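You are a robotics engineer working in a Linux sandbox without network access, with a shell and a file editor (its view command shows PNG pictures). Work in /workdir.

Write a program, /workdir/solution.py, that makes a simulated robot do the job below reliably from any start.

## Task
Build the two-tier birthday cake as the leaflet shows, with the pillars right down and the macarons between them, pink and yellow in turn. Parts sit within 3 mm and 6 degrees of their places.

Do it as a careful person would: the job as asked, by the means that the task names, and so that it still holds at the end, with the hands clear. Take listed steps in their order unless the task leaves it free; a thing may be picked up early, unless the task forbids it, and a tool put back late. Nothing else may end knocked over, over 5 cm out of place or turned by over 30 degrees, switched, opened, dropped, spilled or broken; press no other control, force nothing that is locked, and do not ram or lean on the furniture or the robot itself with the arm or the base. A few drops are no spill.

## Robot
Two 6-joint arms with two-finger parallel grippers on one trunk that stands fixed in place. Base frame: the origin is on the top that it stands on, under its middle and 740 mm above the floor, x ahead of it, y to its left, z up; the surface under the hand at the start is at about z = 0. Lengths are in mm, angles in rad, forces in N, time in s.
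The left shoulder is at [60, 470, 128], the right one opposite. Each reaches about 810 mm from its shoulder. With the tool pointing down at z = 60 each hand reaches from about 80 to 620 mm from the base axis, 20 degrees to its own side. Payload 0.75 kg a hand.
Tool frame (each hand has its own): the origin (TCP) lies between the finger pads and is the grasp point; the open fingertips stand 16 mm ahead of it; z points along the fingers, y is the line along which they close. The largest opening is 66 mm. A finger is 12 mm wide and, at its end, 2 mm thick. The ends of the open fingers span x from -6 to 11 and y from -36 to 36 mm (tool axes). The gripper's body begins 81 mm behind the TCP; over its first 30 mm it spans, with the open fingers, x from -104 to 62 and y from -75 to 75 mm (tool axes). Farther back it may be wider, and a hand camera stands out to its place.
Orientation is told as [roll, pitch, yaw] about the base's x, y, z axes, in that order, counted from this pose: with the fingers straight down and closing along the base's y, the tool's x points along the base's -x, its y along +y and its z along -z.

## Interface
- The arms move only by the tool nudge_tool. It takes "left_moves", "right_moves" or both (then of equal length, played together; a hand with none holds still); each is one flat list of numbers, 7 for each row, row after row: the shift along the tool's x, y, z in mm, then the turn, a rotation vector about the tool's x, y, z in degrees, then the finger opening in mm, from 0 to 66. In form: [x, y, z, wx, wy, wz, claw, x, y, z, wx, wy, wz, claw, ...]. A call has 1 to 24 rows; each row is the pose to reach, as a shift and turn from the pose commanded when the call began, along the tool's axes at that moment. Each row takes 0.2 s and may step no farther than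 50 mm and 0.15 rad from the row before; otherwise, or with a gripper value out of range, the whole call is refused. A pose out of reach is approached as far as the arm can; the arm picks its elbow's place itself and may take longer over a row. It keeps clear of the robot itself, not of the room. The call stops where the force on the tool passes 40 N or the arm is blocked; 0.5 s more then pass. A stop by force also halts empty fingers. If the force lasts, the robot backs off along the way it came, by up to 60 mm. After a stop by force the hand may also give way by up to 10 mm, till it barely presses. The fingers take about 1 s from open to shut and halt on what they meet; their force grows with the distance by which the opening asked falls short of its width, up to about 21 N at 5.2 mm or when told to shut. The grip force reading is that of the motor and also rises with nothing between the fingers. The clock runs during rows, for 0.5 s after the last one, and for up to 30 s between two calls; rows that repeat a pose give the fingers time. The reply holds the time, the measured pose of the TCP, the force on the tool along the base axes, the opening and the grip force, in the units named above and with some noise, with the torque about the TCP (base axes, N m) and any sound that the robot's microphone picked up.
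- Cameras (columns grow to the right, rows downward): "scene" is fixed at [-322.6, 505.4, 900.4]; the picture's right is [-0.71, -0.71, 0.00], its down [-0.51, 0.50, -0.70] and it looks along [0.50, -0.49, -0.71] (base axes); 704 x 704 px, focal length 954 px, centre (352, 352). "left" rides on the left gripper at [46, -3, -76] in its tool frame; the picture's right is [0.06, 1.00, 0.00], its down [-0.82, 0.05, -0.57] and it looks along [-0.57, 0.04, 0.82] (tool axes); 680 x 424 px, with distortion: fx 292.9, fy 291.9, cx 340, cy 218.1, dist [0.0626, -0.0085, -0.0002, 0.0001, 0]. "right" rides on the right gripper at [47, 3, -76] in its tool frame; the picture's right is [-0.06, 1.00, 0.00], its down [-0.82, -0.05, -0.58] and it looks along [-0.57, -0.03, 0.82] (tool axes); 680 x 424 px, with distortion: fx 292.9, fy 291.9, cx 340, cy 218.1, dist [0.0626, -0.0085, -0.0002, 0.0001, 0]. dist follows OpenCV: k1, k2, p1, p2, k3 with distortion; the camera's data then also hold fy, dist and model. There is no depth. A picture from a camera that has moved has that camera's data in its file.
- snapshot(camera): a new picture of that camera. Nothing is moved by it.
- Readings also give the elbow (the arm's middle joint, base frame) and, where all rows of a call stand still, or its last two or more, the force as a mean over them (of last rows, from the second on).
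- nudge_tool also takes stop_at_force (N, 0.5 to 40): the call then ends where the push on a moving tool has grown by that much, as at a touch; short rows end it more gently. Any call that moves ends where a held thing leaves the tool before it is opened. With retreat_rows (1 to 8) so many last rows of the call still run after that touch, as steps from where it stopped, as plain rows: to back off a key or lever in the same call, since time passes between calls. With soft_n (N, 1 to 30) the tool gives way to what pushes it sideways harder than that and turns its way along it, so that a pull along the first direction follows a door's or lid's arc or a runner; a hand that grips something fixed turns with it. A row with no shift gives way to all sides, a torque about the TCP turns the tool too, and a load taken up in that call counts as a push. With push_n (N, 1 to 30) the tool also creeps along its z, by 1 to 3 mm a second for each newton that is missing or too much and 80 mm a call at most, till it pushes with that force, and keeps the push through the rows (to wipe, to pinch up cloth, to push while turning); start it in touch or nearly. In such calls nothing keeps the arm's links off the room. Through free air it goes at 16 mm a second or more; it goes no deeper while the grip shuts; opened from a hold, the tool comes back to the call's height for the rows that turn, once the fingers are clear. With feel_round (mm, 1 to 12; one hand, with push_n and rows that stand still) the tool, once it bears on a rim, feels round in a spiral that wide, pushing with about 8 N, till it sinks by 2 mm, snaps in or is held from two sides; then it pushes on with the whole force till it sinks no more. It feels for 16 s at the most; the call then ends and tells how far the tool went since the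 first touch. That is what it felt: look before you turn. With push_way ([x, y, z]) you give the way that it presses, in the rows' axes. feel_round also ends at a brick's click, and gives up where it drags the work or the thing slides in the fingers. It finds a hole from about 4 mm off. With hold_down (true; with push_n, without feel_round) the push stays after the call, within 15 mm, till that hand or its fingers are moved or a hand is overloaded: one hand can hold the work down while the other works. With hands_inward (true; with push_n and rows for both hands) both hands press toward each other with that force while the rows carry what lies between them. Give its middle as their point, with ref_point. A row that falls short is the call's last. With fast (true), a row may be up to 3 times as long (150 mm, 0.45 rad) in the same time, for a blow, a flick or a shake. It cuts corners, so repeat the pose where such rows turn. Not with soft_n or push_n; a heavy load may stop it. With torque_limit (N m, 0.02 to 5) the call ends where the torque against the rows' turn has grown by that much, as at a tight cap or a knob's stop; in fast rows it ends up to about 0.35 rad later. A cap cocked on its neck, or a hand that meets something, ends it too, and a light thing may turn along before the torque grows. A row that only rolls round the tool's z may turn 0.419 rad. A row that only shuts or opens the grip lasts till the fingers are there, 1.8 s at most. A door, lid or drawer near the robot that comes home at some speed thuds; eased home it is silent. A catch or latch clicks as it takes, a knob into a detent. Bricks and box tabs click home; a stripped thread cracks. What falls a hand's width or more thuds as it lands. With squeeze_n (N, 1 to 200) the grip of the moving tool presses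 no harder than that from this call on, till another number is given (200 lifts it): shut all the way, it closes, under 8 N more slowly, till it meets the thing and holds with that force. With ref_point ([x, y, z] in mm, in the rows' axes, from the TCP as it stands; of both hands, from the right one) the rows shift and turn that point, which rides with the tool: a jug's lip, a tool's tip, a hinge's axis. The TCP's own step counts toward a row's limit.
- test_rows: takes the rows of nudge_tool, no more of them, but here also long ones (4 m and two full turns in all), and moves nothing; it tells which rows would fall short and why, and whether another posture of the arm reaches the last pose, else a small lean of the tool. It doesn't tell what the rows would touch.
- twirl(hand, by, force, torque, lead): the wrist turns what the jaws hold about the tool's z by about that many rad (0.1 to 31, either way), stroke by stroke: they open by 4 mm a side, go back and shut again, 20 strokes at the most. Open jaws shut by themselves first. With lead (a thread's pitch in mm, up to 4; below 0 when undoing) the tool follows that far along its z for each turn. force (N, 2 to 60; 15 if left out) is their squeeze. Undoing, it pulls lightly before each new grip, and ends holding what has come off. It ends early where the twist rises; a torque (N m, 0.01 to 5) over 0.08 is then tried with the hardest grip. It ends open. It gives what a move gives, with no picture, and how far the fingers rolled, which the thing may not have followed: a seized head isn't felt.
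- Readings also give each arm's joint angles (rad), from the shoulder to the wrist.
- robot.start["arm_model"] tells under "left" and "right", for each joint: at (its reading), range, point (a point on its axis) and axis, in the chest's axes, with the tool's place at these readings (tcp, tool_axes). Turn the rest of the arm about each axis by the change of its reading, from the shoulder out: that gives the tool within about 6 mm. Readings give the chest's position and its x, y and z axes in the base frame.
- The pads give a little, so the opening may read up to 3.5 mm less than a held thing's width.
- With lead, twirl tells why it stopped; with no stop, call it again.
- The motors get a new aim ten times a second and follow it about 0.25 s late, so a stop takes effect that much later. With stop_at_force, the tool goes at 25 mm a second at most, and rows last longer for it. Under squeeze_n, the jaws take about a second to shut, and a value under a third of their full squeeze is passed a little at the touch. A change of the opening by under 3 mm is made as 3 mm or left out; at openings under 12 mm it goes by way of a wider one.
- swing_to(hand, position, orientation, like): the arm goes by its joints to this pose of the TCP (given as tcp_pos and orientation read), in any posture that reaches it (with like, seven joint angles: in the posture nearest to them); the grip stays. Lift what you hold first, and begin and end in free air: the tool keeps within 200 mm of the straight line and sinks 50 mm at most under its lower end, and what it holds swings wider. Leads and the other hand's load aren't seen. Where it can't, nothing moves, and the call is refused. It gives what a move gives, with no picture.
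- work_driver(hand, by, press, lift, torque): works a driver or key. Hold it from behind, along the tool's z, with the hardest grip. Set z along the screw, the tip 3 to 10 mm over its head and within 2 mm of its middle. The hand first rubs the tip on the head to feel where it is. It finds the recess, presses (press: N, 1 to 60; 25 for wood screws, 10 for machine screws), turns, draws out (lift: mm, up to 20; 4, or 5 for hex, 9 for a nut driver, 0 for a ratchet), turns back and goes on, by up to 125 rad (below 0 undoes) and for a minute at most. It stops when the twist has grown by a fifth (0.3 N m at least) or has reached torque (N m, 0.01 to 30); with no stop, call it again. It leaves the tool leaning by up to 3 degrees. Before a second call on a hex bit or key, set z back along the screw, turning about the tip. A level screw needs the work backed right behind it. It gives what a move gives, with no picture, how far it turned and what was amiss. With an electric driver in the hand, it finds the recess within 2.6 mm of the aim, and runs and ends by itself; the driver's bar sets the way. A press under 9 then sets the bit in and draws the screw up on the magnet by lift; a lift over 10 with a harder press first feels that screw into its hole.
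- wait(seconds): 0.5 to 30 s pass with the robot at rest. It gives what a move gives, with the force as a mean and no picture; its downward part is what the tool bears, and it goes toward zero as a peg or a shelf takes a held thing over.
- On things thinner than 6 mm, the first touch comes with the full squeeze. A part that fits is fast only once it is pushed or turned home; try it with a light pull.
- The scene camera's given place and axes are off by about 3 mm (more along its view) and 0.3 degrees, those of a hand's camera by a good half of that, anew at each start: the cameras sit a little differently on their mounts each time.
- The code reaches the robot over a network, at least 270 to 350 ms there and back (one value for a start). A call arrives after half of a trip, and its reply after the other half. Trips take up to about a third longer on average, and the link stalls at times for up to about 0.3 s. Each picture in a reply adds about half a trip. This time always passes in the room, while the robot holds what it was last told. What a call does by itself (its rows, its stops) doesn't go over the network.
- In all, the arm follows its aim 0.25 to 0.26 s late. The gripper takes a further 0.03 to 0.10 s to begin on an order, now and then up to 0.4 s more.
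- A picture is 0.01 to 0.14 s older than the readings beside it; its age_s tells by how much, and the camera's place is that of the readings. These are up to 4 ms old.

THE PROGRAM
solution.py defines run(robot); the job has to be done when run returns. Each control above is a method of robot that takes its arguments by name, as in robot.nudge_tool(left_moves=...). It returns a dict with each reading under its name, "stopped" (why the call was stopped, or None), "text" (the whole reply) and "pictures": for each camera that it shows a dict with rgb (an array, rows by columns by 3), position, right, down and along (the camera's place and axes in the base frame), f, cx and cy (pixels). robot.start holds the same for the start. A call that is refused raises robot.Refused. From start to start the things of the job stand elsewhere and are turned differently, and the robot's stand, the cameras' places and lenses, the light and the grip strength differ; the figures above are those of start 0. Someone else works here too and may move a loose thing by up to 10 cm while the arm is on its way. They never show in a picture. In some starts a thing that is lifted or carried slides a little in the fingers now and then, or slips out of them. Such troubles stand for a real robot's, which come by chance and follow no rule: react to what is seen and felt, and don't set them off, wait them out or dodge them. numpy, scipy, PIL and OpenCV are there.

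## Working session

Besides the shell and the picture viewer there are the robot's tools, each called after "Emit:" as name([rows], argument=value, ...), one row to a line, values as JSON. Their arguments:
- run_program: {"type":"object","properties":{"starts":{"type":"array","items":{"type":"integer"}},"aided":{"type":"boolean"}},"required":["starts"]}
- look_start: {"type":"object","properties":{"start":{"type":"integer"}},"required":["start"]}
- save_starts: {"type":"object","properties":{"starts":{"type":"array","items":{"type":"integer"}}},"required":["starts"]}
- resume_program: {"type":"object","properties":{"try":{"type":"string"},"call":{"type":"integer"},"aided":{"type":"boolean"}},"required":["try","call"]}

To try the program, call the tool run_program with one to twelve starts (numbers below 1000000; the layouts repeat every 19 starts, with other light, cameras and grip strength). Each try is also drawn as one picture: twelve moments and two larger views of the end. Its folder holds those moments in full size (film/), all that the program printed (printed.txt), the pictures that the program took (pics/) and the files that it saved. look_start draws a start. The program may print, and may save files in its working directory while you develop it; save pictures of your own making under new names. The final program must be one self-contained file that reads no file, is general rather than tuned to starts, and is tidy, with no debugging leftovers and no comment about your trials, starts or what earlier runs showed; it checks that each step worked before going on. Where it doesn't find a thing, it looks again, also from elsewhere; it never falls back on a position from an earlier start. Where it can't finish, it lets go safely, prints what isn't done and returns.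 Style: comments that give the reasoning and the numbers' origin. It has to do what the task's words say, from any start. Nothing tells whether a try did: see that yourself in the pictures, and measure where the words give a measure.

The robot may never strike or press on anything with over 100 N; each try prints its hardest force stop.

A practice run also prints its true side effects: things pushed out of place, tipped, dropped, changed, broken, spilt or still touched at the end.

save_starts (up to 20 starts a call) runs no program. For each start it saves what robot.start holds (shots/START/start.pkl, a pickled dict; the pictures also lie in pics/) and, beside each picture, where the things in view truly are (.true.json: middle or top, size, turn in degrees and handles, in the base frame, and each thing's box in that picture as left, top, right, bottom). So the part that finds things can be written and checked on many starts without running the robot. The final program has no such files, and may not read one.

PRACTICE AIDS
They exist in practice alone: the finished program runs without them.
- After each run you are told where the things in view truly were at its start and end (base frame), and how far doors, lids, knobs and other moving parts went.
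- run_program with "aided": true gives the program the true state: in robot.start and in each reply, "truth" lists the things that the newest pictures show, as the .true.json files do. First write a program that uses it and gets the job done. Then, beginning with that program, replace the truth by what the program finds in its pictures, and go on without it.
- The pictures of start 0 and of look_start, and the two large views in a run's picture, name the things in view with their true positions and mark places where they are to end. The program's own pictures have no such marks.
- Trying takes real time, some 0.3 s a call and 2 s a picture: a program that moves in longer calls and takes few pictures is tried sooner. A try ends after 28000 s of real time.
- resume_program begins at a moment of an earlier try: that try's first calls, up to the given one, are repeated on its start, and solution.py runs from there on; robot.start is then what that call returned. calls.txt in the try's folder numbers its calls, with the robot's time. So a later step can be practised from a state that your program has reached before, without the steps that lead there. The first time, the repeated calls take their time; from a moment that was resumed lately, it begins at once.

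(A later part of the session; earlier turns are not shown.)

```bash
cd /workdir; cat src/30_vision.py
```

```text
# ------------------------------------------------------------------------------------------------
# Seeing: a thing's outline is drawn into the pictures where it is believed to be, the true edges
# are sought across it, and the beliefs are corrected until both agree.
# ------------------------------------------------------------------------------------------------

# What a calibrated arm's pose may still be off by in one picture (mm, rad).
VIEW_SPREAD = np.r_[1.0, 1.0, 1.0, np.radians([0.2, 0.2, 0.2])]
FATTER = 0.7      # px by which blur and shading may move all of a piece's edges outward or inward
SURE = np.r_[0.01, 0.01, 0.01, 1e-4, 1e-4, 1e-4, 1e-4]

# A colour's tint is the log of one channel over another (red, green, blue), and the least it can be.
TINTS = {"blue": (2, 0, 0.15), "pink": (0, 1, 0.08), "red": (0, 1, 0.25), "yellow": (1, 2, 0.13), "gold": (1, 2, 0.13),
         "wood": (0, 2, 0.12)}


class View:
    """A picture, with the means to go between its pixels and the base frame."""

    def __init__(self, picture, gain, arm=None):
        self.arm = arm
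        self.raw = picture["rgb"]
        self.height, self.width = self.raw.shape[:2]
        self.lens = np.array([[picture["f"], 0, picture["cx"] - 0.5],
                              [0, picture.get("fy", picture["f"]), picture["cy"] - 0.5], [0, 0, 1]])
        self.distortion = np.array(picture.get("dist", np.zeros(5)), float)
        self.given = given_pose(picture)
        self.error = Unknown(arm.bias if arm else np.zeros(6), VIEW_SPREAD)
        self.blocked = np.zeros(self.raw.shape[:2], np.uint8)
        if arm:
            self.angles = arm.solve(self.given @ inverse(arm.mount), arm.angles, arm.as_read)
            self.gap = arm.gap
            self.cached = (None, None)
        self.balance(gain)

    def balance(self, gain):
        self.rgb = cv2.GaussianBlur(self.raw.astype(np.float32), (0, 0), 0.6) * np.float32(gain)

    @property
    def tool(self):
        key = self.arm.calibration.value.tobytes()
        if self.cached[0] != key:
            self.cached = (key, self.arm.calibrated(self.angles)[0])
        return self.cached[1] @ small(self.error.value)

    @property
    def camera(self):
        return self.tool @ self.arm.camera if self.arm else self.given @ small(self.error.value)

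    def pixels(self, local):
        """Pixels of points in the camera's frame; NaN far outside of its field."""
        flat = local[..., :2] / np.maximum(local[..., 2:], 1e-3)
        square = np.sum(flat ** 2, axis=-1, keepdims=True)
        flat = flat * np.where(square < 4, 1 + self.distortion[0] * square + self.distortion[1] * square ** 2, np.nan)
        return flat * self.lens.diagonal()[:2] + self.lens[:2, 2]

    def project(self, points):
        return self.pixels(apply(inverse(self.camera), points))

    def cover(self, corners):
        """Marks what a convex body with these corners hides, with a rim of 2 px."""
        local = apply(inverse(self.camera), corners)
        if local[:, 2].max() < 3:
            return
        flat = cv2.convexHull((local[:, :2] / np.maximum(local[:, 2:], 3)).astype(np.float32))
        area, part = cv2.intersectConvexConvex(flat, np.float32([[-1.3, -0.9], [1.3, -0.9], [1.3, 0.9], [-1.3, 0.9]]))
        if area > 0:
            border = np.linspace(part[:, 0], np.roll(part[:, 0], -1, axis=0), 8, axis=1).reshape(-1, 2)
            border = self.pixels(np.c_[border, np.ones(len(border))]).round().astype(np.int32)
            cv2.fillPoly(self.blocked, [border], 1)
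            cv2.polylines(self.blocked, [border], True, 1, 4)

    def without(self, things):
        """The same view with these things masked out."""
        view = copy.copy(self)
        view.blocked = self.blocked.copy()
        for thing in things:
            for seat, (half_x, half_y, rounding, half_height) in thing.shape.solids:
                corners = cuboid(half_x, half_y, -half_height, half_height)[:, None] + ring(rounding, 0, 16)
                view.cover(apply(thing.frame() @ seat, corners.reshape(-1, 3)))
        return view

    def shows(self, pixels, margin=3):
        """Which pixels lie in the picture and not behind the robot."""
        pixels = np.nan_to_num(pixels, nan=-99)
        x, y = pixels[..., 0], pixels[..., 1]
        inside = (x >= margin) & (y >= margin) & (x < self.width - 1 - margin) & (y < self.height - 1 - margin)
        rows, columns = np.clip(y, 0, self.height - 1).astype(int), np.clip(x, 0, self.width - 1).astype(int)
        return inside & (self.blocked[rows, columns] == 0)

    def sample(self, pixels, image=None):
        image = self.rgb if image is None else image
        flat = np.nan_to_num(pixels, nan=-99).astype(np.float32).reshape(-1, 2)
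        padded = np.resize(flat, (-(-len(flat) // 512), 512, 2))
        values = cv2.remap(image, padded, None, cv2.INTER_LINEAR, borderMode=cv2.BORDER_REPLICATE)
        return values.reshape(-1, *image.shape[2:])[:len(flat)].reshape(*pixels.shape[:-1], *image.shape[2:])


def ramp(value, low, high):
    return np.clip((value - low) / (high - low), 0, 1)


def likeness(kind, rgb):
    """From 0 to 1: how much colours look like a kind of thing, the work top being grey at 128."""
    red, green, blue = (rgb[..., k] + 6 for k in range(3))
    if kind == "blue":
        return ramp(blue / red, 1.25, 1.7)
    if kind == "sponge":          # the inside of a hole, from tan at its rim to black
        return np.maximum(ramp(red / blue, 1.05, 1.25), ramp(-green, -60, -40) * ramp(-blue / red, -1.3, -1.1))
    if kind == "white":
        return ramp(green, 150, 195) * ramp(-np.abs(np.log(red / blue)), -0.35, -0.22)
    if kind == "red":
        return ramp(red / green, 1.9, 2.6) * ramp(red, 50, 80)
    if kind == "pink":
        return ramp(red / green, 1.2, 1.42) * ramp(blue / green, 0.85, 1.0) * ramp(green, 45, 70)
    if kind == "yellow":
        return ramp(green / blue, 1.4, 1.9) * ramp(-red / green, -1.65, -1.45) * ramp(green, 45, 80)
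    if kind == "gold":
        return ramp(green / blue, 1.25, 1.6) * ramp(red / green, 1.0, 1.1)
    if kind == "wood":
        return ramp(red / blue, 1.25, 1.5) * ramp(-red / green, -1.7, -1.5) * ramp(-green / blue, -2.1, -1.8)
    return ramp(-rgb.max(axis=-1), -85, -60)      # the robot's black


def edge_likeness(kind, inner, outer):
    """How much the colours on both sides of an edge look like the border of this kind of thing."""
    if kind == "sponge":
        glaze = np.maximum(ramp(outer[..., 2] / (outer[..., 0] + 6), 1.0, 1.2), ramp(outer[..., 1], 130, 170))
        return likeness(kind, inner) * glaze * ramp(outer[..., 2], 45, 65)
    if kind in ("white", "floor"):      # in the hand's shadow white is dark, but it still has no hue
        hue = np.log((inner[..., 0] + 6) / (inner[..., 2] + 6))
        brighter = ramp(inner[..., 1] / (outer[..., 1] + 1), 0.92, 1.08)
        neutral = ramp(inner[..., 1], 35, 60) * ramp(-np.abs(hue), -0.42, -0.28)
        return neutral * (0.5 + 0.5 * brighter if kind == "white" else 1 - brighter)
    if kind == "black":
        return likeness(kind, inner) * ramp(outer.max(axis=-1) / (inner.max(axis=-1) + 6), 1.2, 1.6)
    # Glare washes a colour out and shade darkens it, but its tint stays stronger than that beside it.
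    more, less, faint = TINTS[kind]
    inside, outside = (np.log((colour[..., more] + 6) / (colour[..., less] + 6)) for colour in (inner, outer))
    return ramp(inside, faint, 2 * faint) * ramp(inside - outside, faint / 2, 2 * faint) * (1 - 0.8 * likeness(kind, outer))


def ring(radius, height, count=32, middle=(0, 0)):
    angles = np.arange(count) * 2 * np.pi / count
    return np.c_[middle[0] + radius * np.cos(angles), middle[1] + radius * np.sin(angles), np.full(count, height)]


def turned(profile, count=32, middle=(0, 0)):
    """The corners of a convex round body with these (height, radius) pairs."""
    return np.vstack([ring(radius, height, count, middle) for height, radius in profile])


class Thing:
    """A shape and its pose: a rough one and an estimated correction.

    A thing that a hand holds, or that sits in another thing, has its pose in that holder's frame.
    The correction's seventh number is the share by which the thing is squashed along its z.
    """

    def __init__(self, shape, frame, holder=None):
        self.shape, self.pieces = shape, shape.pieces
        self.put(frame, holder)

    def put(self, frame, holder=None, squash=0.0):
        self.holder = holder
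        self.rough = inverse(holder.frame()) @ frame if holder else frame
        self.error = Unknown(np.r_[np.zeros(6), squash], SURE)

    def doubt(self, spread, axes=np.eye(3), pivot=(0, 0, 0)):
        """Keeps the pose, but lets it shift along these axes, and turn about them through its point `pivot`."""
        self.rough, squash = self.local, self.error.value[6]
        lever = np.eye(6)
        lever[:3, 3:] = np.cross(np.eye(3), pivot)
        ways = lever @ np.kron(np.eye(2), self.frame()[:3, :3].T @ axes)
        self.error = Unknown(np.r_[np.zeros(6), squash], np.r_[SURE[:6], 0.04 if squash > 0.01 else SURE[6]])
        self.error.cov[:6, :6] += ways @ np.diag(np.square(spread, dtype=float)) @ ways.T
        return self

    @property
    def local(self):
        return self.rough @ small(self.error.value[:6])

    @property
    def holders(self):
        """What it rides on, and what that rides on in turn."""
        return [self.holder] + getattr(self.holder, "holders", []) if self.holder else []

    def frame(self, views=()):
        return self.holder.frame(views) @ self.local if self.holder else self.local

    def drawn(self, views=()):
        """Its frame, flattened by the squash, which leaves the level 8 mm up in place."""
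        squash = self.error.value[6]
        return self.frame(views) @ pose(UP * 8 * squash, np.diag([1, 1, 1 - squash]))

    @property
    def place(self):
        return self.frame()[:3, 3]


def ahead_of(corners, depths, near=5.0):
    """The corners of what is left of a convex body in front of a camera."""
    ahead = depths > near
    behind, front = corners[~ahead], corners[ahead]
    pairs = np.argsort(cdist(behind, front), axis=1)[:, :3]
    parts = (near - depths[~ahead, None]) / (depths[ahead][pairs] - depths[~ahead, None])
    return np.vstack([front, (behind[:, None] + parts[..., None] * (front[pairs] - behind[:, None])).reshape(-1, 3)])


def outline(view, pieces, frame, spacing=3.5):
    """Points on the pieces' silhouette: where on the thing, their outward normals, their pieces."""
    to_camera = inverse(view.camera) @ frame
    hulls = []
    for number, (kind, corners) in enumerate(pieces):
        local = apply(to_camera, corners)
        edge_on = kind in ("sponge", "floor") and unit(local.mean(axis=0)) @ unit(to_camera[:3, 2]) > -0.27
        if local[:, 2].max() > 20 and not edge_on:
            # The hull is taken without the lens's distortion, where straight edges are straight.
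            corners = ahead_of(corners, local[:, 2])
            local = apply(to_camera, corners)
            flat = (local[:, :2] / local[:, 2:] * view.lens[0, 0]).astype(np.float32)
            order = cv2.convexHull(flat, returnPoints=False)[:, 0]
            hulls.append((number, kind, corners[order], flat[order], local[order, 2]))
    found = []
    for number, kind, corners, flat, depths in hulls:
        sides = np.roll(flat, -1, axis=0) - flat + 1e-6
        # The points are spread evenly over those parts of the hull's sides that lie in the picture.
        crossings = (np.array([[[-1]], [[1]]]) * view.lens[:2, 2] - flat) / sides
        enter = np.clip(crossings.min(axis=0).max(axis=1), 0, 1)
        leave = np.clip(crossings.max(axis=0).min(axis=1), enter, 1)
        marks = np.r_[0, np.cumsum(np.linalg.norm(sides, axis=1) * (leave - enter))]
        if marks[-1] < 2:
            continue
        count = int(np.clip(marks[-1] / spacing, 16, 160))
        ways = (np.arange(count) + 0.5) * marks[-1] / count
        side = np.searchsorted(marks, ways) - 1
        after = (side + 1) % len(flat)
        part = enter[side] + (ways - marks[side]) / np.linalg.norm(sides[side], axis=1)
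        spots = flat[side] + sides[side] * part[:, None]
        part = part * depths[side] / (part * depths[side] + (1 - part) * depths[after])
        points = corners[side] + (corners[after] - corners[side]) * part[:, None]
        normals = np.c_[sides[side, 1], -sides[side, 0]] / np.linalg.norm(sides[side], axis=1)[:, None]
        free = np.ones(count, bool)
        for other, other_kind, _, border, _ in hulls:
            if other != number and other_kind == kind:
                edges = np.roll(border, -1, axis=0) - border
                offsets = (spots + 1.5 * normals)[:, None] - border
                free &= ~(offsets[..., 0] * edges[:, 1] - offsets[..., 1] * edges[:, 0] < 0).all(axis=1)
        # The normals in the picture proper follow from a small step along the silhouette.
        local = apply(to_camera, points)
        along = view.pixels(local + np.c_[-normals[:, 1], normals[:, 0], np.zeros(count)] * 0.01) - view.pixels(local)
        normals = np.c_[along[:, 1], -along[:, 0]] / np.linalg.norm(along, axis=1)[:, None]
        free &= view.shows(view.pixels(local))
        found.append((points[free], normals[free], np.full(free.sum(), number)))
    if not found:
        return np.zeros((0, 3)), np.zeros((0, 2)), np.zeros(0, int)
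    return tuple(np.concatenate(column) for column in zip(*found))


def seek_edges(view, pixels, normals, kinds, reach):
    """The best edge within `reach` pixels along each normal, and whether there is one."""
    ways = np.arange(-reach - 3, reach + 3.01, 0.5)
    spots = pixels[:, None] + normals[:, None] * ways[:, None]
    colours, seen = view.sample(spots), view.shows(spots, 0)
    # The slope is taken over 2 px; the colours of both sides 2 px from the edge, past the blur.
    slope = np.linalg.norm(colours[:, 8:-4] - colours[:, 4:-8], axis=2)
    score = np.zeros_like(slope)
    for kind in set(kinds):
        rows = kinds == kind
        score[rows] = edge_likeness(kind, colours[rows, 2:-10], colours[rows, 10:-2])
    score *= np.sqrt(ramp(slope, 8, 70)) * seen[:, 2:-10] * seen[:, 10:-2] * (1 - 0.4 * (ways[6:-6] / reach) ** 2)
    score[:, 1:-1] *= (slope[:, 1:-1] >= slope[:, :-2]) & (slope[:, 1:-1] >= slope[:, 2:])
    best = 1 + score[:, 1:-1].argmax(axis=1)
    rows = np.arange(len(best))
    before, peak, after = slope[rows, best - 1], slope[rows, best], slope[rows, best + 1]
    way = ways[6:-6][best] + 0.25 * np.clip((before - after) / np.minimum(before - 2 * peak + after, -1e-6), -1, 1)
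    return pixels + normals * way[:, None], score[rows, best] > 0.2


def fit(views, things, reaches=(8, 5, 3, 2), also=(), room=None):
    """Corrects the things' poses, the views' own errors and `also` by what the views show.

    Returns, for each thing and view, how many outline points of each piece were in sight (not
    hidden in the room) and how many of these lie on an edge of their kind.
    """
    unknowns = [view.error for view in views] + [thing.error for thing in things] + list(also)
    slots, size = {}, 0
    for unknown in unknowns:
        slots[unknown] = np.arange(size, size + len(unknown.value))
        size += len(unknown.value)
    # A view's error starts from its last value, but is expected to be nil; else it would creep.
    prior = np.concatenate([unknown.value * (k >= len(views)) for k, unknown in enumerate(unknowns)])
    scale = np.concatenate([unknown.spread for unknown in unknowns])
    belief = np.zeros((size, size))
    for unknown, slot in slots.items():
        belief[np.ix_(slot, slot)] = np.linalg.inv(unknown.cov / np.outer(scale[slot], scale[slot]))
    tally = {}
    for reach in reaches:
        matches = []
        for view, thing in itertools.product(views, things):
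            frame = thing.drawn(views)
            points, normals, numbers = outline(view, thing.pieces, frame)
            if room and len(points):
                open_to_view = room.in_sight(view.camera[:3, 3], apply(frame, points), thing)
                points, normals, numbers = points[open_to_view], normals[open_to_view], numbers[open_to_view]
            count = len(thing.pieces)
            tally[thing, view] = np.bincount(numbers, minlength=count), np.zeros(count, int)
            if len(points):
                kinds = np.array([thing.pieces[number][0] for number in numbers])
                edges, good = seek_edges(view, view.project(apply(frame, points)), normals, kinds, reach)
                if good.sum() >= 5:
                    matches.append((view, thing, points[good], normals[good], edges[good], numbers[good]))
        for _ in range(2):
            normal = belief.copy()
            pull = belief @ ((prior - np.concatenate([unknown.value for unknown in unknowns])) / scale)
            for view, thing, points, normals, edges, numbers in matches:
                def misses():
                    spots = view.project(apply(thing.drawn(views), points))
                    return np.nan_to_num(np.sum((spots - edges) * normals, axis=1))

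                involved = [view] + [other for other in views if other.arm is thing.holder is not None][:1]
                used = {v.error for v in involved} | {v.arm.calibration for v in involved if v.arm}
                used |= {other.error for other in [thing] + thing.holders if other in things}
                miss, columns, slopes = misses(), [], []
                for unknown in (u for u in unknowns if u in used):
                    for k, column in enumerate(slots[unknown]):
                        unknown.value[k] += 0.01 * scale[column]
                        slopes.append((misses() - miss) / 0.01)
                        unknown.value[k] -= 0.01 * scale[column]
                        columns.append(column)
                # Neighbouring edge points err alike, so each counts as if it were good to 1 px only.
                # What all the points of a piece miss in common is put down to its looking fatter.
                slopes, member, rest = np.array(slopes), numbers == np.arange(len(thing.pieces))[:, None], miss
                for _ in range(2):
                    weight = 1 / (1 + (rest / max(0.7, reach / 3)) ** 2)
                    common = member * weight / ((member @ weight)[:, None] + FATTER ** -2)
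                    rest = miss - (common @ miss)[numbers]
                normal[np.ix_(columns, columns)] += (slopes * weight) @ (slopes - (slopes @ common.T)[:, numbers]).T
                pull[columns] -= slopes @ (weight * rest)
                tally[thing, view][1][:] = np.sum(member & (np.abs(rest) < 1.2), axis=1)
            step = np.linalg.solve(normal, pull) * scale
            for unknown, slot in slots.items():
                unknown.value += step[slot]
    cov = np.linalg.inv(normal) * np.outer(scale, scale)
    for unknown in unknowns[len(views):]:
        unknown.cov = cov[np.ix_(slots[unknown], slots[unknown])]
    return tally


def agreement(tally, thing, unseen=0.0):
    """The share of a thing's outline in sight that the pictures bear out; `unseen` if little is in sight."""
    in_sight, borne_out = np.sum([np.sum(pair, axis=1) for (seen, _), pair in tally.items() if seen is thing], axis=0)
    return (borne_out + unseen * max(20 - in_sight, 0)) / max(in_sight, 20)
```

```bash
cd /workdir; cat src/40_things.py src/50_moves.py
```

```text
# ------------------------------------------------------------------------------------------------
# The things. Their sizes are measured on the parts; their places on the leaflet's "from above".
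# ------------------------------------------------------------------------------------------------

CAKE_TOP = 70.0
PILLAR_HOLES = np.array([[40.0, 40, CAKE_TOP], [-40, 40, CAKE_TOP], [-40, -40, CAKE_TOP], [40, -40, CAKE_TOP]])
MACARON_RING = 72.0
MACARON_HEIGHT = 21.0
RISER_TOP = 50.0
PLATE_RADIUS, RIM, RIM_TOP, TIER_TOP = 72.0, 3.5, 15.5, 46.0      # the tier's frame is on the plate's underside
STAR_HOLE = np.array([0.0, 0, TIER_TOP])
CANDLE_HOLES = np.array([STAR_HOLE + 30 * heading(k * np.pi / 2) for k in range(4)])


def drum(radius, low, high):
    return slab(0, 0, low, high, radius)


def slab(half_x, half_y, low, high, rounding=0.0, seat=np.eye(4)):
    """A solid to keep clear of: its pose, and the half sides, rounding and half height of a prism."""
    return seat @ pose([0, 0, (low + high) / 2]), (half_x, half_y, rounding, (high - low) / 2)


def cuboid(half_x, half_y, low, high):
    return np.array(list(itertools.product((-half_x, half_x), (-half_y, half_y), (low, high))), float)


class Shape:
    """What a kind of thing looks like (pieces), what it is sought by (marks) and what room it takes (solids).

    Its whereabouts, if it has any, are a place and how far from that it can be.
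    """

    def __init__(self, name, pieces, solids, **measures):
        self.name, self.pieces, self.solids = name, pieces, solids
        self.marks, self.whereabouts = pieces, None
        vars(self).update(measures)


def star_points():
    """The five points of the star, whose middle is 95.3 mm up the stick; they stand 20.7 mm out."""
    corners = ((20.7, 0), (10.5, np.pi / 5), (10.5, -np.pi / 5), (0.1, np.pi))
    return [("gold", np.array([(radius * np.sin(way + offset), side, 95.3 + radius * np.cos(way + offset))
                               for side in (-3.3, 3.3) for radius, offset in corners]))
            for way in np.arange(5) * 2 * np.pi / 5]


CAKE = Shape("large cake",
             [("blue", turned([(11, 95.5), (64, 95.5), (68.3, 93.8), (CAKE_TOP, 89.5)], 72))]
             + [("sponge", ring(7.5, CAKE_TOP, 24, hole)) for hole in PILLAR_HOLES],
             [drum(96, 0, CAKE_TOP), drum(118, 0, 12)], spin=90)
RISER = Shape("riser", [], [drum(39, 0, RISER_TOP)])

# Of the parts: each is the same again after a turn of `spin` degrees about its z. It goes `spike`
# deep into its seat, and is `width` thick where it is gripped.
TIER = Shape("top tier",
             [("white", turned([(0, PLATE_RADIUS), (RIM_TOP, PLATE_RADIUS)], 48)),
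              ("white", turned([(RIM_TOP, 46.6), (42, 46.6), (TIER_TOP, 42.6)], 36)),
              ("floor", ring(PLATE_RADIUS - RIM, RIM_TOP, 48))]
             + [("sponge", ring(4.6, TIER_TOP, 16, hole)) for hole in (*CANDLE_HOLES, STAR_HOLE)]
             + [("gold", turned([(4.2, 5), (5.7, 3)], 16, hole)) for hole in PILLAR_HOLES],
             [drum(46.6, 0, TIER_TOP), drum(PLATE_RADIUS, -8, RIM_TOP)],
             spin=90, spike=8.0, width=RIM_TOP, long=TIER_TOP)
TIER.marks = TIER.pieces[1:2] + TIER.pieces[3:]       # the plate's floor is as grey as the work top
MACARONS = {colour: Shape(colour + " macaron",
                          [(colour, turned([(0, 14), (5.3, 17.8), (15.7, 17.8), (19.3, 15.6), (MACARON_HEIGHT, 11)], 24))],
                          [drum(18, 0, MACARON_HEIGHT)], spin=15, spike=0.0, width=35.6, long=MACARON_HEIGHT)
            for colour in ("pink", "yellow")}

# A rod's frame is at its tip, z along it; it may be gripped at the heights `holds`. Lying down, its
# axis is at the heights `lying` at both ends.
PILLAR = Shape("pillar",
               [("white", turned([(58, 7.9), (107, 7.9), (110, 5.3)], 20)),
                ("white", turned([(0, 3.4), (6, 6.15), (58, 6.15)], 20))],
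               [drum(8, 58, 110), drum(6.1, 0, 58)],
               spin=15, spike=58.0, width=16.0, long=110.0, holds=(78.0, 92.0), lying=(8.0, 8.0))
CANDLE = Shape("candle",
               [("red", turned([(31.5, 4.5), (70, 4.5), (75, 1.2)], 16)), ("white", turned([(22, 7), (31.5, 7)], 16)),
                ("white", turned([(0, 1), (5, 2.8), (22, 2.8)], 12))],
               [drum(4.5, 31, 81), drum(7, 22, 32), drum(2.8, 0, 22)],
               spin=15, spike=22.0, width=9.0, long=81.0, holds=(43.0, 55.0, 67.0), lying=(8.8, 3.9))
STAR = Shape("star",
             [("gold", turned([(0, 1), (5, 2.8), (22, 2.8)], 12)), ("gold", turned([(22, 7), (33, 7)], 16)),
              ("gold", turned([(33, 3.4), (85, 3.4)], 12))] + star_points(),
             [slab(20, 4, 96, 106), slab(13, 4, 78, 116), drum(3.4, 33, 85), drum(7, 22, 33), drum(2.8, 0, 22)],
             spin=180, spike=22.0, width=7.0, long=116.0, holds=(46.0, 56.0, 98.0), lying=(8.0, 3.8))
RODS = (PILLAR, CANDLE, STAR)

# The rods stand 4 mm above the work top, in the `slots` along their block.
PILLAR_BLOCK = Shape("pillar block", [("wood", cuboid(90, 25, 0, 36))], [slab(90, 25, 0, 36)],
                     spin=180, rod=PILLAR, slots=(-67.5, -22.5, 22.5, 67.5))
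CANDLE_BLOCK = Shape("candle block", [("wood", cuboid(100, 25, 0, 26))], [slab(100, 25, 0, 26)],
                     spin=180, rod=CANDLE, slots=(-80.0, -40.0, 40.0, 80.0))
BLOCKS = (CANDLE_BLOCK, PILLAR_BLOCK)
ROD_FOOT = 4.0

# The leaflet's frame is at the middle of its lower edge, x into it; its face leans back.
LEAFLET_FACE = pose((0, 0, 0), turn([0, np.radians(25), 0]))
LEAFLET = Shape("leaflet", [("white", apply(LEAFLET_FACE, cuboid(0.5, 210, 0, 297)))],
                [slab(50, 210, -50, 297, seat=LEAFLET_FACE @ pose([50, 0, 0]))],
                marks=[("white", cuboid(12, 210, 0, 8) + [12, 0, 0])], whereabouts=([520, 0, 0], 300), spin=360)

# What is fixed: the robot's feet, its trunk, which leans back from its foot, and the kitchen's left
# wall, which may stand as near as just behind the left foot, where a folded arm's elbow would go.
FIXTURES = Shape("fixtures", [], [slab(0, 0, 0, 85, 105, pose([60, side * 470, 0])) for side in (-1, 1)]
                 + [drum(55, 0, 50), slab(0, 0, 0, 800, 24, pose((0, 0, 0), turn([0, -0.2, 0]))),
                    slab(900, 100, 0, 1000, seat=pose([0, 700, 0]))])

# A finger's sections: z, from and to in x, and from and to in y counted from half the opening.
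FINGER = np.array([[16.6, -1.15, 8.55, -0.3, 1.7], [-19.4, -15.9, 15.8, 4.0, 17.2]])
FINGER_ROOT = np.array([[-19.4, -15.9, 15.8, 4.0, 17.2], [-40, -24.5, 24.5, 6.5, 29], [-68, -24.5, 28, 8, 30]])
FINGER_ROOM = np.array([[16.6, -2, 9, 0, 2], [0, -8.5, 15, 0, 9.5], [-20, -16, 25, 1, 17.5], [-40, -24, 34, 3, 27],
                        [-80, -22, 26, 5, 28]])
PAD = np.array([3.6, 0.0, 9.0])      # the middle of the fingers' solid ends, where they hold best

# The rest of a hand as balls (x, y, z, radius): its rail, its two cameras and its body.
HAND_BALLS = np.array([(x, y, -88, 20) for x in (-6, 12) for y in np.linspace(-61, 61, 7)]
                      + [(50, 0, -84, 15), (-80, -12, -116, 36), (-80, 12, -116, 36), (-45, 0, -140, 26)]
                      + [(0, 0, z, 36) for z in (-130, -165, -200)], float)


def finger_corners(sections, opening, side):
    return np.array([(x, side * (opening / 2 + y), section[0])
                     for section in sections for x in section[1:3] for y in section[3:5]])


def finger_balls():
    """Balls of 1 mm on the skin of one shut finger, closer together near its end."""
    balls = []
    for z in (16, 12, 8, 4, 0, -5, -10, -16, -23, -31, -40, -50, -62, -75):
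        low_x, high_x, low_y, high_y = (np.interp(-z, -FINGER_ROOM[:, 0], column) for column in FINGER_ROOM.T[1:])
        apart = 4.5 if z > -12 else 8.0
        xs = np.linspace(low_x + 1, high_x - 1, int((high_x - low_x) / apart) + 2)
        ys = np.linspace(low_y + 1, high_y - 1, int((high_y - low_y) / apart) + 2)
        balls += [(x, y, z, 1.0) for x in xs for y in ys if x in (xs[0], xs[-1]) or y in (ys[0], ys[-1])]
    return np.array(balls)


FINGER_BALLS = finger_balls()


def hand_balls(opening):
    finger = FINGER_BALLS + [0, opening / 2, 0, 0]
    return np.vstack([finger, finger * [1, -1, 1, 1], HAND_BALLS])


def arm_bodies(arm, own):
    """The corners of convex bodies that make up the arm, or in its own pictures just the fingers."""
    tool, points, _ = arm.truly(arm.angles)
    bodies = [apply(tool, finger_corners(sections, arm.gap, side))
              for sections in (FINGER, FINGER_ROOT) for side in (-1, 1)]
    if not own:
        cube = cuboid(1, 1, -1, 1)
        bodies += [apply(tool, ball[:3] + cube * ball[3]) for ball in HAND_BALLS]
        bodies += [np.vstack([points[j] + 35 * cube, points[k] + 35 * cube]) for j, k in ((1, 2), (2, 4))]
    return bodies


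def thing_balls(shape):
    """A carried thing as balls, in its own frame."""
    balls = []
    for seat, (half_x, half_y, rounding, half_height) in shape.solids:
        radius = min(rounding + half_y, 10)
        heights = np.linspace(-1, 1, int(half_height / radius) + 2) * max(half_height - radius, 0)
        spots = ring(rounding - radius, 0, 24) if rounding > radius else np.outer([-1, 0, 1], [max(half_x - radius, 0), 0, 0])
        balls += [(*apply(seat, spot + UP * height), radius) for spot in np.unique(spots, axis=0) for height in heights]
    return np.array(balls)


def moved(frame, balls):
    return np.c_[apply(frame, balls[:, :3]), balls[:, 3]]


def apart(one, other):
    """The clearance between two sets of balls."""
    return (cdist(one[:, :3], other[:, :3]) - one[:, 3:] - other[:, 3]).min()


def arm_balls(arm, angles, opening, load=None):
    """The whole arm as balls in the base frame; `load` is balls that ride with the tool."""
    tool, points, _ = arm.chain(angles + arm.calibration.value[:6])
    links = np.vstack([np.linspace(points[1], points[2], 8)[4:], np.linspace(points[2], points[4], 8)[1:]])
    hand = hand_balls(opening) if load is None else np.vstack([hand_balls(opening), load])
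    return np.vstack([moved(tool, hand), np.c_[links, np.full(len(links), 36.0)]])


class Room:
    """The work top, these things and some loose balls, to measure clearance against."""

    def __init__(self, things, balls=None):
        solids = [(thing.drawn() @ seat, sizes) for thing in things for seat, sizes in thing.shape.solids]
        self.backs = np.linalg.inv([frame for frame, _ in solids])
        self.sizes = np.array([sizes for _, sizes in solids])
        self.owners = [thing for thing in things for _ in thing.shape.solids]
        self.balls = balls

    def distances(self, points, solids=slice(None)):
        """From each of these solids to each point; below zero the point is in it."""
        backs = self.backs[solids]
        local = np.abs(points @ backs[:, :3, :3].transpose(0, 2, 1) + backs[:, None, :3, 3])
        half_x, half_y, rounding, half_height = self.sizes[solids].T[..., None]
        across = outside(local[..., 0] - half_x, local[..., 1] - half_y) - rounding
        return outside(across, local[..., 2] - half_height)

    def gaps(self, balls):
        """For each ball, the free way to the nearest thing, or to the work top."""
        gaps = np.minimum(self.distances(balls[:, :3]).min(axis=0), balls[:, 2])
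        if self.balls is not None:
            gaps = np.minimum(gaps, (cdist(balls[:, :3], self.balls[:, :3]) - self.balls[:, 3]).min(axis=1))
        return gaps - balls[:, 3]

    def gap(self, balls):
        return self.gaps(balls).min()

    def in_sight(self, eye, points, owner=None):
        """Which points an eye sees, by walking along each line of sight as far as is surely free."""
        lengths = np.linalg.norm(eye - points, axis=1)
        ways, seen = np.full(len(points), 0.5), np.ones(len(points), bool)
        # A thing's outline grazes its own solids. Only the first of them hides it, when entered by 2 mm.
        slack = np.array([99.0 * (thing is owner) for thing in self.owners])[:, None]
        slack[slack.argmax()] = min(slack.max(), 2.0)
        for _ in range(22):
            free = (self.distances(points + (eye - points) * np.minimum(ways / lengths, 1)[:, None]) + slack).min(axis=0)
            seen &= free > -0.8
            ways += np.maximum(free, 2.5)
        return seen


def outside(a, b):
    """The signed distance from the quarter plane where both are below zero."""
    return np.hypot(np.maximum(a, 0), np.maximum(b, 0)) + np.minimum(np.maximum(a, b), 0)


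# ------------------------------------------------------------------------------------------------
# Getting about and looking, among the things that are known
# ------------------------------------------------------------------------------------------------

TRAVEL_GAP = 22.0         # fast moves cut corners by up to a centimetre
SIGHT_PIXEL = (340, 125)  # a spot of a hand's picture that the open fingers leave a wide field around


class Trouble(Exception):
    """A step did not work out; the message says how."""


def aimed(arm, target, distance, yaw, lean, pixel=SIGHT_PIXEL):
    """The tool's pose from which its camera has the target at this distance and pixel."""
    axes = tool_axes(yaw, lean)
    ray = unit([(pixel[0] - 340) / 292, (pixel[1] - 218) / 292, 1])
    return pose(target - axes @ apply(arm.camera, ray * distance), axes)


def backed(tool, way):
    return tool @ pose([0, 0, -way])


def coarse(balls):
    """Fewer and larger balls that still hold a hand's fingers."""
    fine = balls[:, 3] < 2
    return np.vstack([balls[fine][::7] + [0, 0, 0, 5], balls[~fine]])


def behind(eye, targets, balls):
    """Which targets are hidden by balls, these being taken a little larger to close the gaps between them."""
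    ways = targets - eye
    parts = np.clip((balls[:, :3] - eye) @ ways.T / np.sum(ways ** 2, axis=1), 0, 1)
    return (np.linalg.norm(eye + parts[..., None] * ways - balls[:, None, :3], axis=2) < balls[:, 3:] + 2.5).any(axis=0)


class Scene(Body):
    """The arms among the things."""

    def __init__(self, robot):
        super().__init__(robot)
        self.things = [Thing(FIXTURES, np.eye(4))]

    def room(self, without=(), balls=None):
        """What stands about; what a hand holds counts as part of that arm."""
        return Room([thing for thing in self.things if thing not in without and thing.holder not in self.arms], balls)

    def balls(self, arm, angles=None):
        load = moved(arm.held.local, thing_balls(arm.held.shape)) if arm.held else None
        return arm_balls(arm, arm.angles if angles is None else angles, max(arm.gap, arm.opening), load)

    def rest_posture(self, arm):
        """High on the arm's own side, out of the other's way."""
        side = np.sign(arm.shoulder[1])
        return arm.posture(pose([265, side * 385, 290], tool_axes(-side * 0.4, 0.15)))

    def way_out(self, arm, angles, room):
        """Postures along up to three straight lines that lead from a tight spot into the open.

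        They go up or back along the fingers, and sideways only where that gains nothing.
        """
        way, gap = [angles], room.gap(self.balls(arm, angles))
        least = min(gap, 6) - 1.5
        for _ in range(3):
            tool, found = arm.truly(way[-1])[0], (gap + 1, (way, gap))
            aside = [(unit(heading(k * np.pi / 2) + UP / 2), 8) for k in range(4)]
            for direction, cost in [(UP, 0), (unit(UP - tool[:3, 2]), 0), (-tool[:3, 2], 0)] + aside:
                longer, free = way, gap
                for distance in range(12, 140, 12):
                    if least < free < TRAVEL_GAP + 3 and found[0] < TRAVEL_GAP + 3 - cost:
                        goal = shifted(tool, direction * distance)
                        longer = longer + [arm.solve(goal, longer[-1])]
                        at_ease = span(arm.truly(longer[-1])[0], goal) < 1 and longer[-1][4] > 0.2
                        free = room.gap(self.balls(arm, longer[-1])) if at_ease else least
                        found = best([found, (min(free, TRAVEL_GAP + 3) - cost - distance / 150, (longer, free))])
            if found[1][0] is way:
                break
            way, gap = found[1]
        return way

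    def route(self, arm, goal, room):
        """Legs that lead to the goal clear of the room: slowly out, across, and slowly in.

        The way across is straight in the joints, or has the shoulder raised.
        """
        leaving, arriving = self.way_out(arm, arm.angles, room), self.way_out(arm, goal, room)[::-1]
        start, end = leaving[-1], arriving[0]
        gaps = [room.gap(self.balls(arm, angles)) for angles in (start, end)]
        raises = sorted(itertools.product((0, 0.15, 0.3, 0.55), repeat=2), key=sum)
        for detour, (first, last) in itertools.product(([], [self.rest_posture(arm)]), raises):
            way = [start, start - np.eye(6)[1] * first, *detour, end - np.eye(6)[1] * last, end]
            postures = arm.paced(way, 16.0)
            # Near both ends the way cannot be freer than the ends themselves are.
            steps = np.arange(len(postures))
            needs = np.minimum(TRAVEL_GAP, np.minimum(gaps[0] + steps, gaps[1] + steps[::-1])) - 2.5
            if all(room.gap(self.balls(arm, postures[k])) >= needs[k] for k in np.argsort(steps % 4, kind="stable")):
                return [leg for leg in ((leaving, 15.0), (way, 40.0), (arriving, 12.0)) if len(leg[0]) > 1]
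        return None

    def travel(self, arm, goal, priority=True):
        """Takes an arm to a pose or a posture. With priority it sends the other to rest if that is in the way."""
        arm.bias = np.zeros(6)
        if goal.ndim == 2:
            tool, seed = goal, arm.posture(goal)
            goal = arm.solve(tool, self.rest_posture(arm) if seed is None else seed)
            if span(arm.truly(goal)[0], tool) > 3 or goal[4] < 0.15:
                raise Trouble(f"the {arm.side} arm does not reach there")
        other, there = self.other(arm), self.balls(arm, goal)
        for _ in range(2):
            room = self.room(balls=coarse(self.balls(other)))
            legs = self.route(arm, goal, room) if room.gap(there) > min(self.room().gap(there) - 1, 12) else None
            if legs is not None or not priority:
                break
            self.rest(other, priority=False)
        if legs is None or arm.keeps_level:
            raise Trouble(f"the {arm.side} arm has no free way")
        if not self.follow(arm, legs) or length(arm.tool[:3, 3] - arm.truly(goal)[0][:3, 3]) > 25:
            self.anchor(arm)
            raise Trouble(f"the {arm.side} arm was held up on its way")

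    def try_travel(self, arm, goal, priority=True):
        try:
            self.travel(arm, goal, priority)
        except Trouble as trouble:
            dbg('   (no travel)', trouble)
            return False
        return True

    def rest(self, arm, priority=True):
        if np.abs(arm.angles - self.rest_posture(arm)).max() > 0.1 and not arm.keeps_level:
            self.travel(arm, self.rest_posture(arm), priority)

    def post(self, arm, targets, liking, distances, busy=None):
        """Takes an arm to where it sees most of the targets, as well liked by `liking(line of sight)` as can be.

        `busy` is balls that the other arm will take up meanwhile. Returns whether there was a place.
        """
        targets = np.atleast_2d(targets)
        middle, choices = targets.mean(axis=0), []
        for distance, yaw, lean in itertools.product(distances, np.radians(range(-180, 180, 15)), (0, 0.2, 0.4, 0.6, 0.8)):
            tool = aimed(arm, middle, distance, yaw, lean)
            angles = arm.posture(tool)
            if angles is not None:
                eye = apply(tool, arm.camera[:3, 3])
                effort = 0.15 * np.abs(angles - arm.angles).max() + 0.004 * distance + 0.2 * abs(angles[3])
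                choices.append((effort - liking(unit(middle - eye)), angles, eye))
        room = self.room(balls=None if busy is None else coarse(np.vstack([busy, self.balls(self.other(arm))])))

        def serves(angles, eye):
            if room.gap(self.balls(arm, angles)) < TRAVEL_GAP + 6:
                return False
            return np.mean(room.in_sight(eye, targets) & (busy is None or ~behind(eye, targets, busy))) > 0.55

        posts = (angles for _, angles, eye in sorted(choices, key=lambda choice: choice[0]) if serves(angles, eye))
        return any(self.try_travel(arm, angles, busy is None) for angles in itertools.islice(posts, 0, 12, 3))

    def match(self, views, things, reaches, also=()):
        """Fits things to views, leaving out what is hidden, and the holes that have a rod in them."""
        for thing in things:
            rods = [other.local[:2, 3] for other in self.things if other.holder is thing and other.local[2, 3] < 30]
            thing.pieces = [(kind, corners) for kind, corners in thing.shape.pieces
                            if kind != "sponge" or all(length(corners.mean(axis=0)[:2] - rod) > 6 for rod in rods)]
        return fit(views, things, reaches, also, Room(list(dict.fromkeys(self.things + things))))

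    def measure(self, views, things, reaches=(12, 7, 4, 2)):
        """Fits things to views from where the arms are. These keep what the views tell about them."""
        tally = self.match(views, things, reaches)
        for view in views:
            view.arm.bias = view.error.value.copy()
        return tally
```

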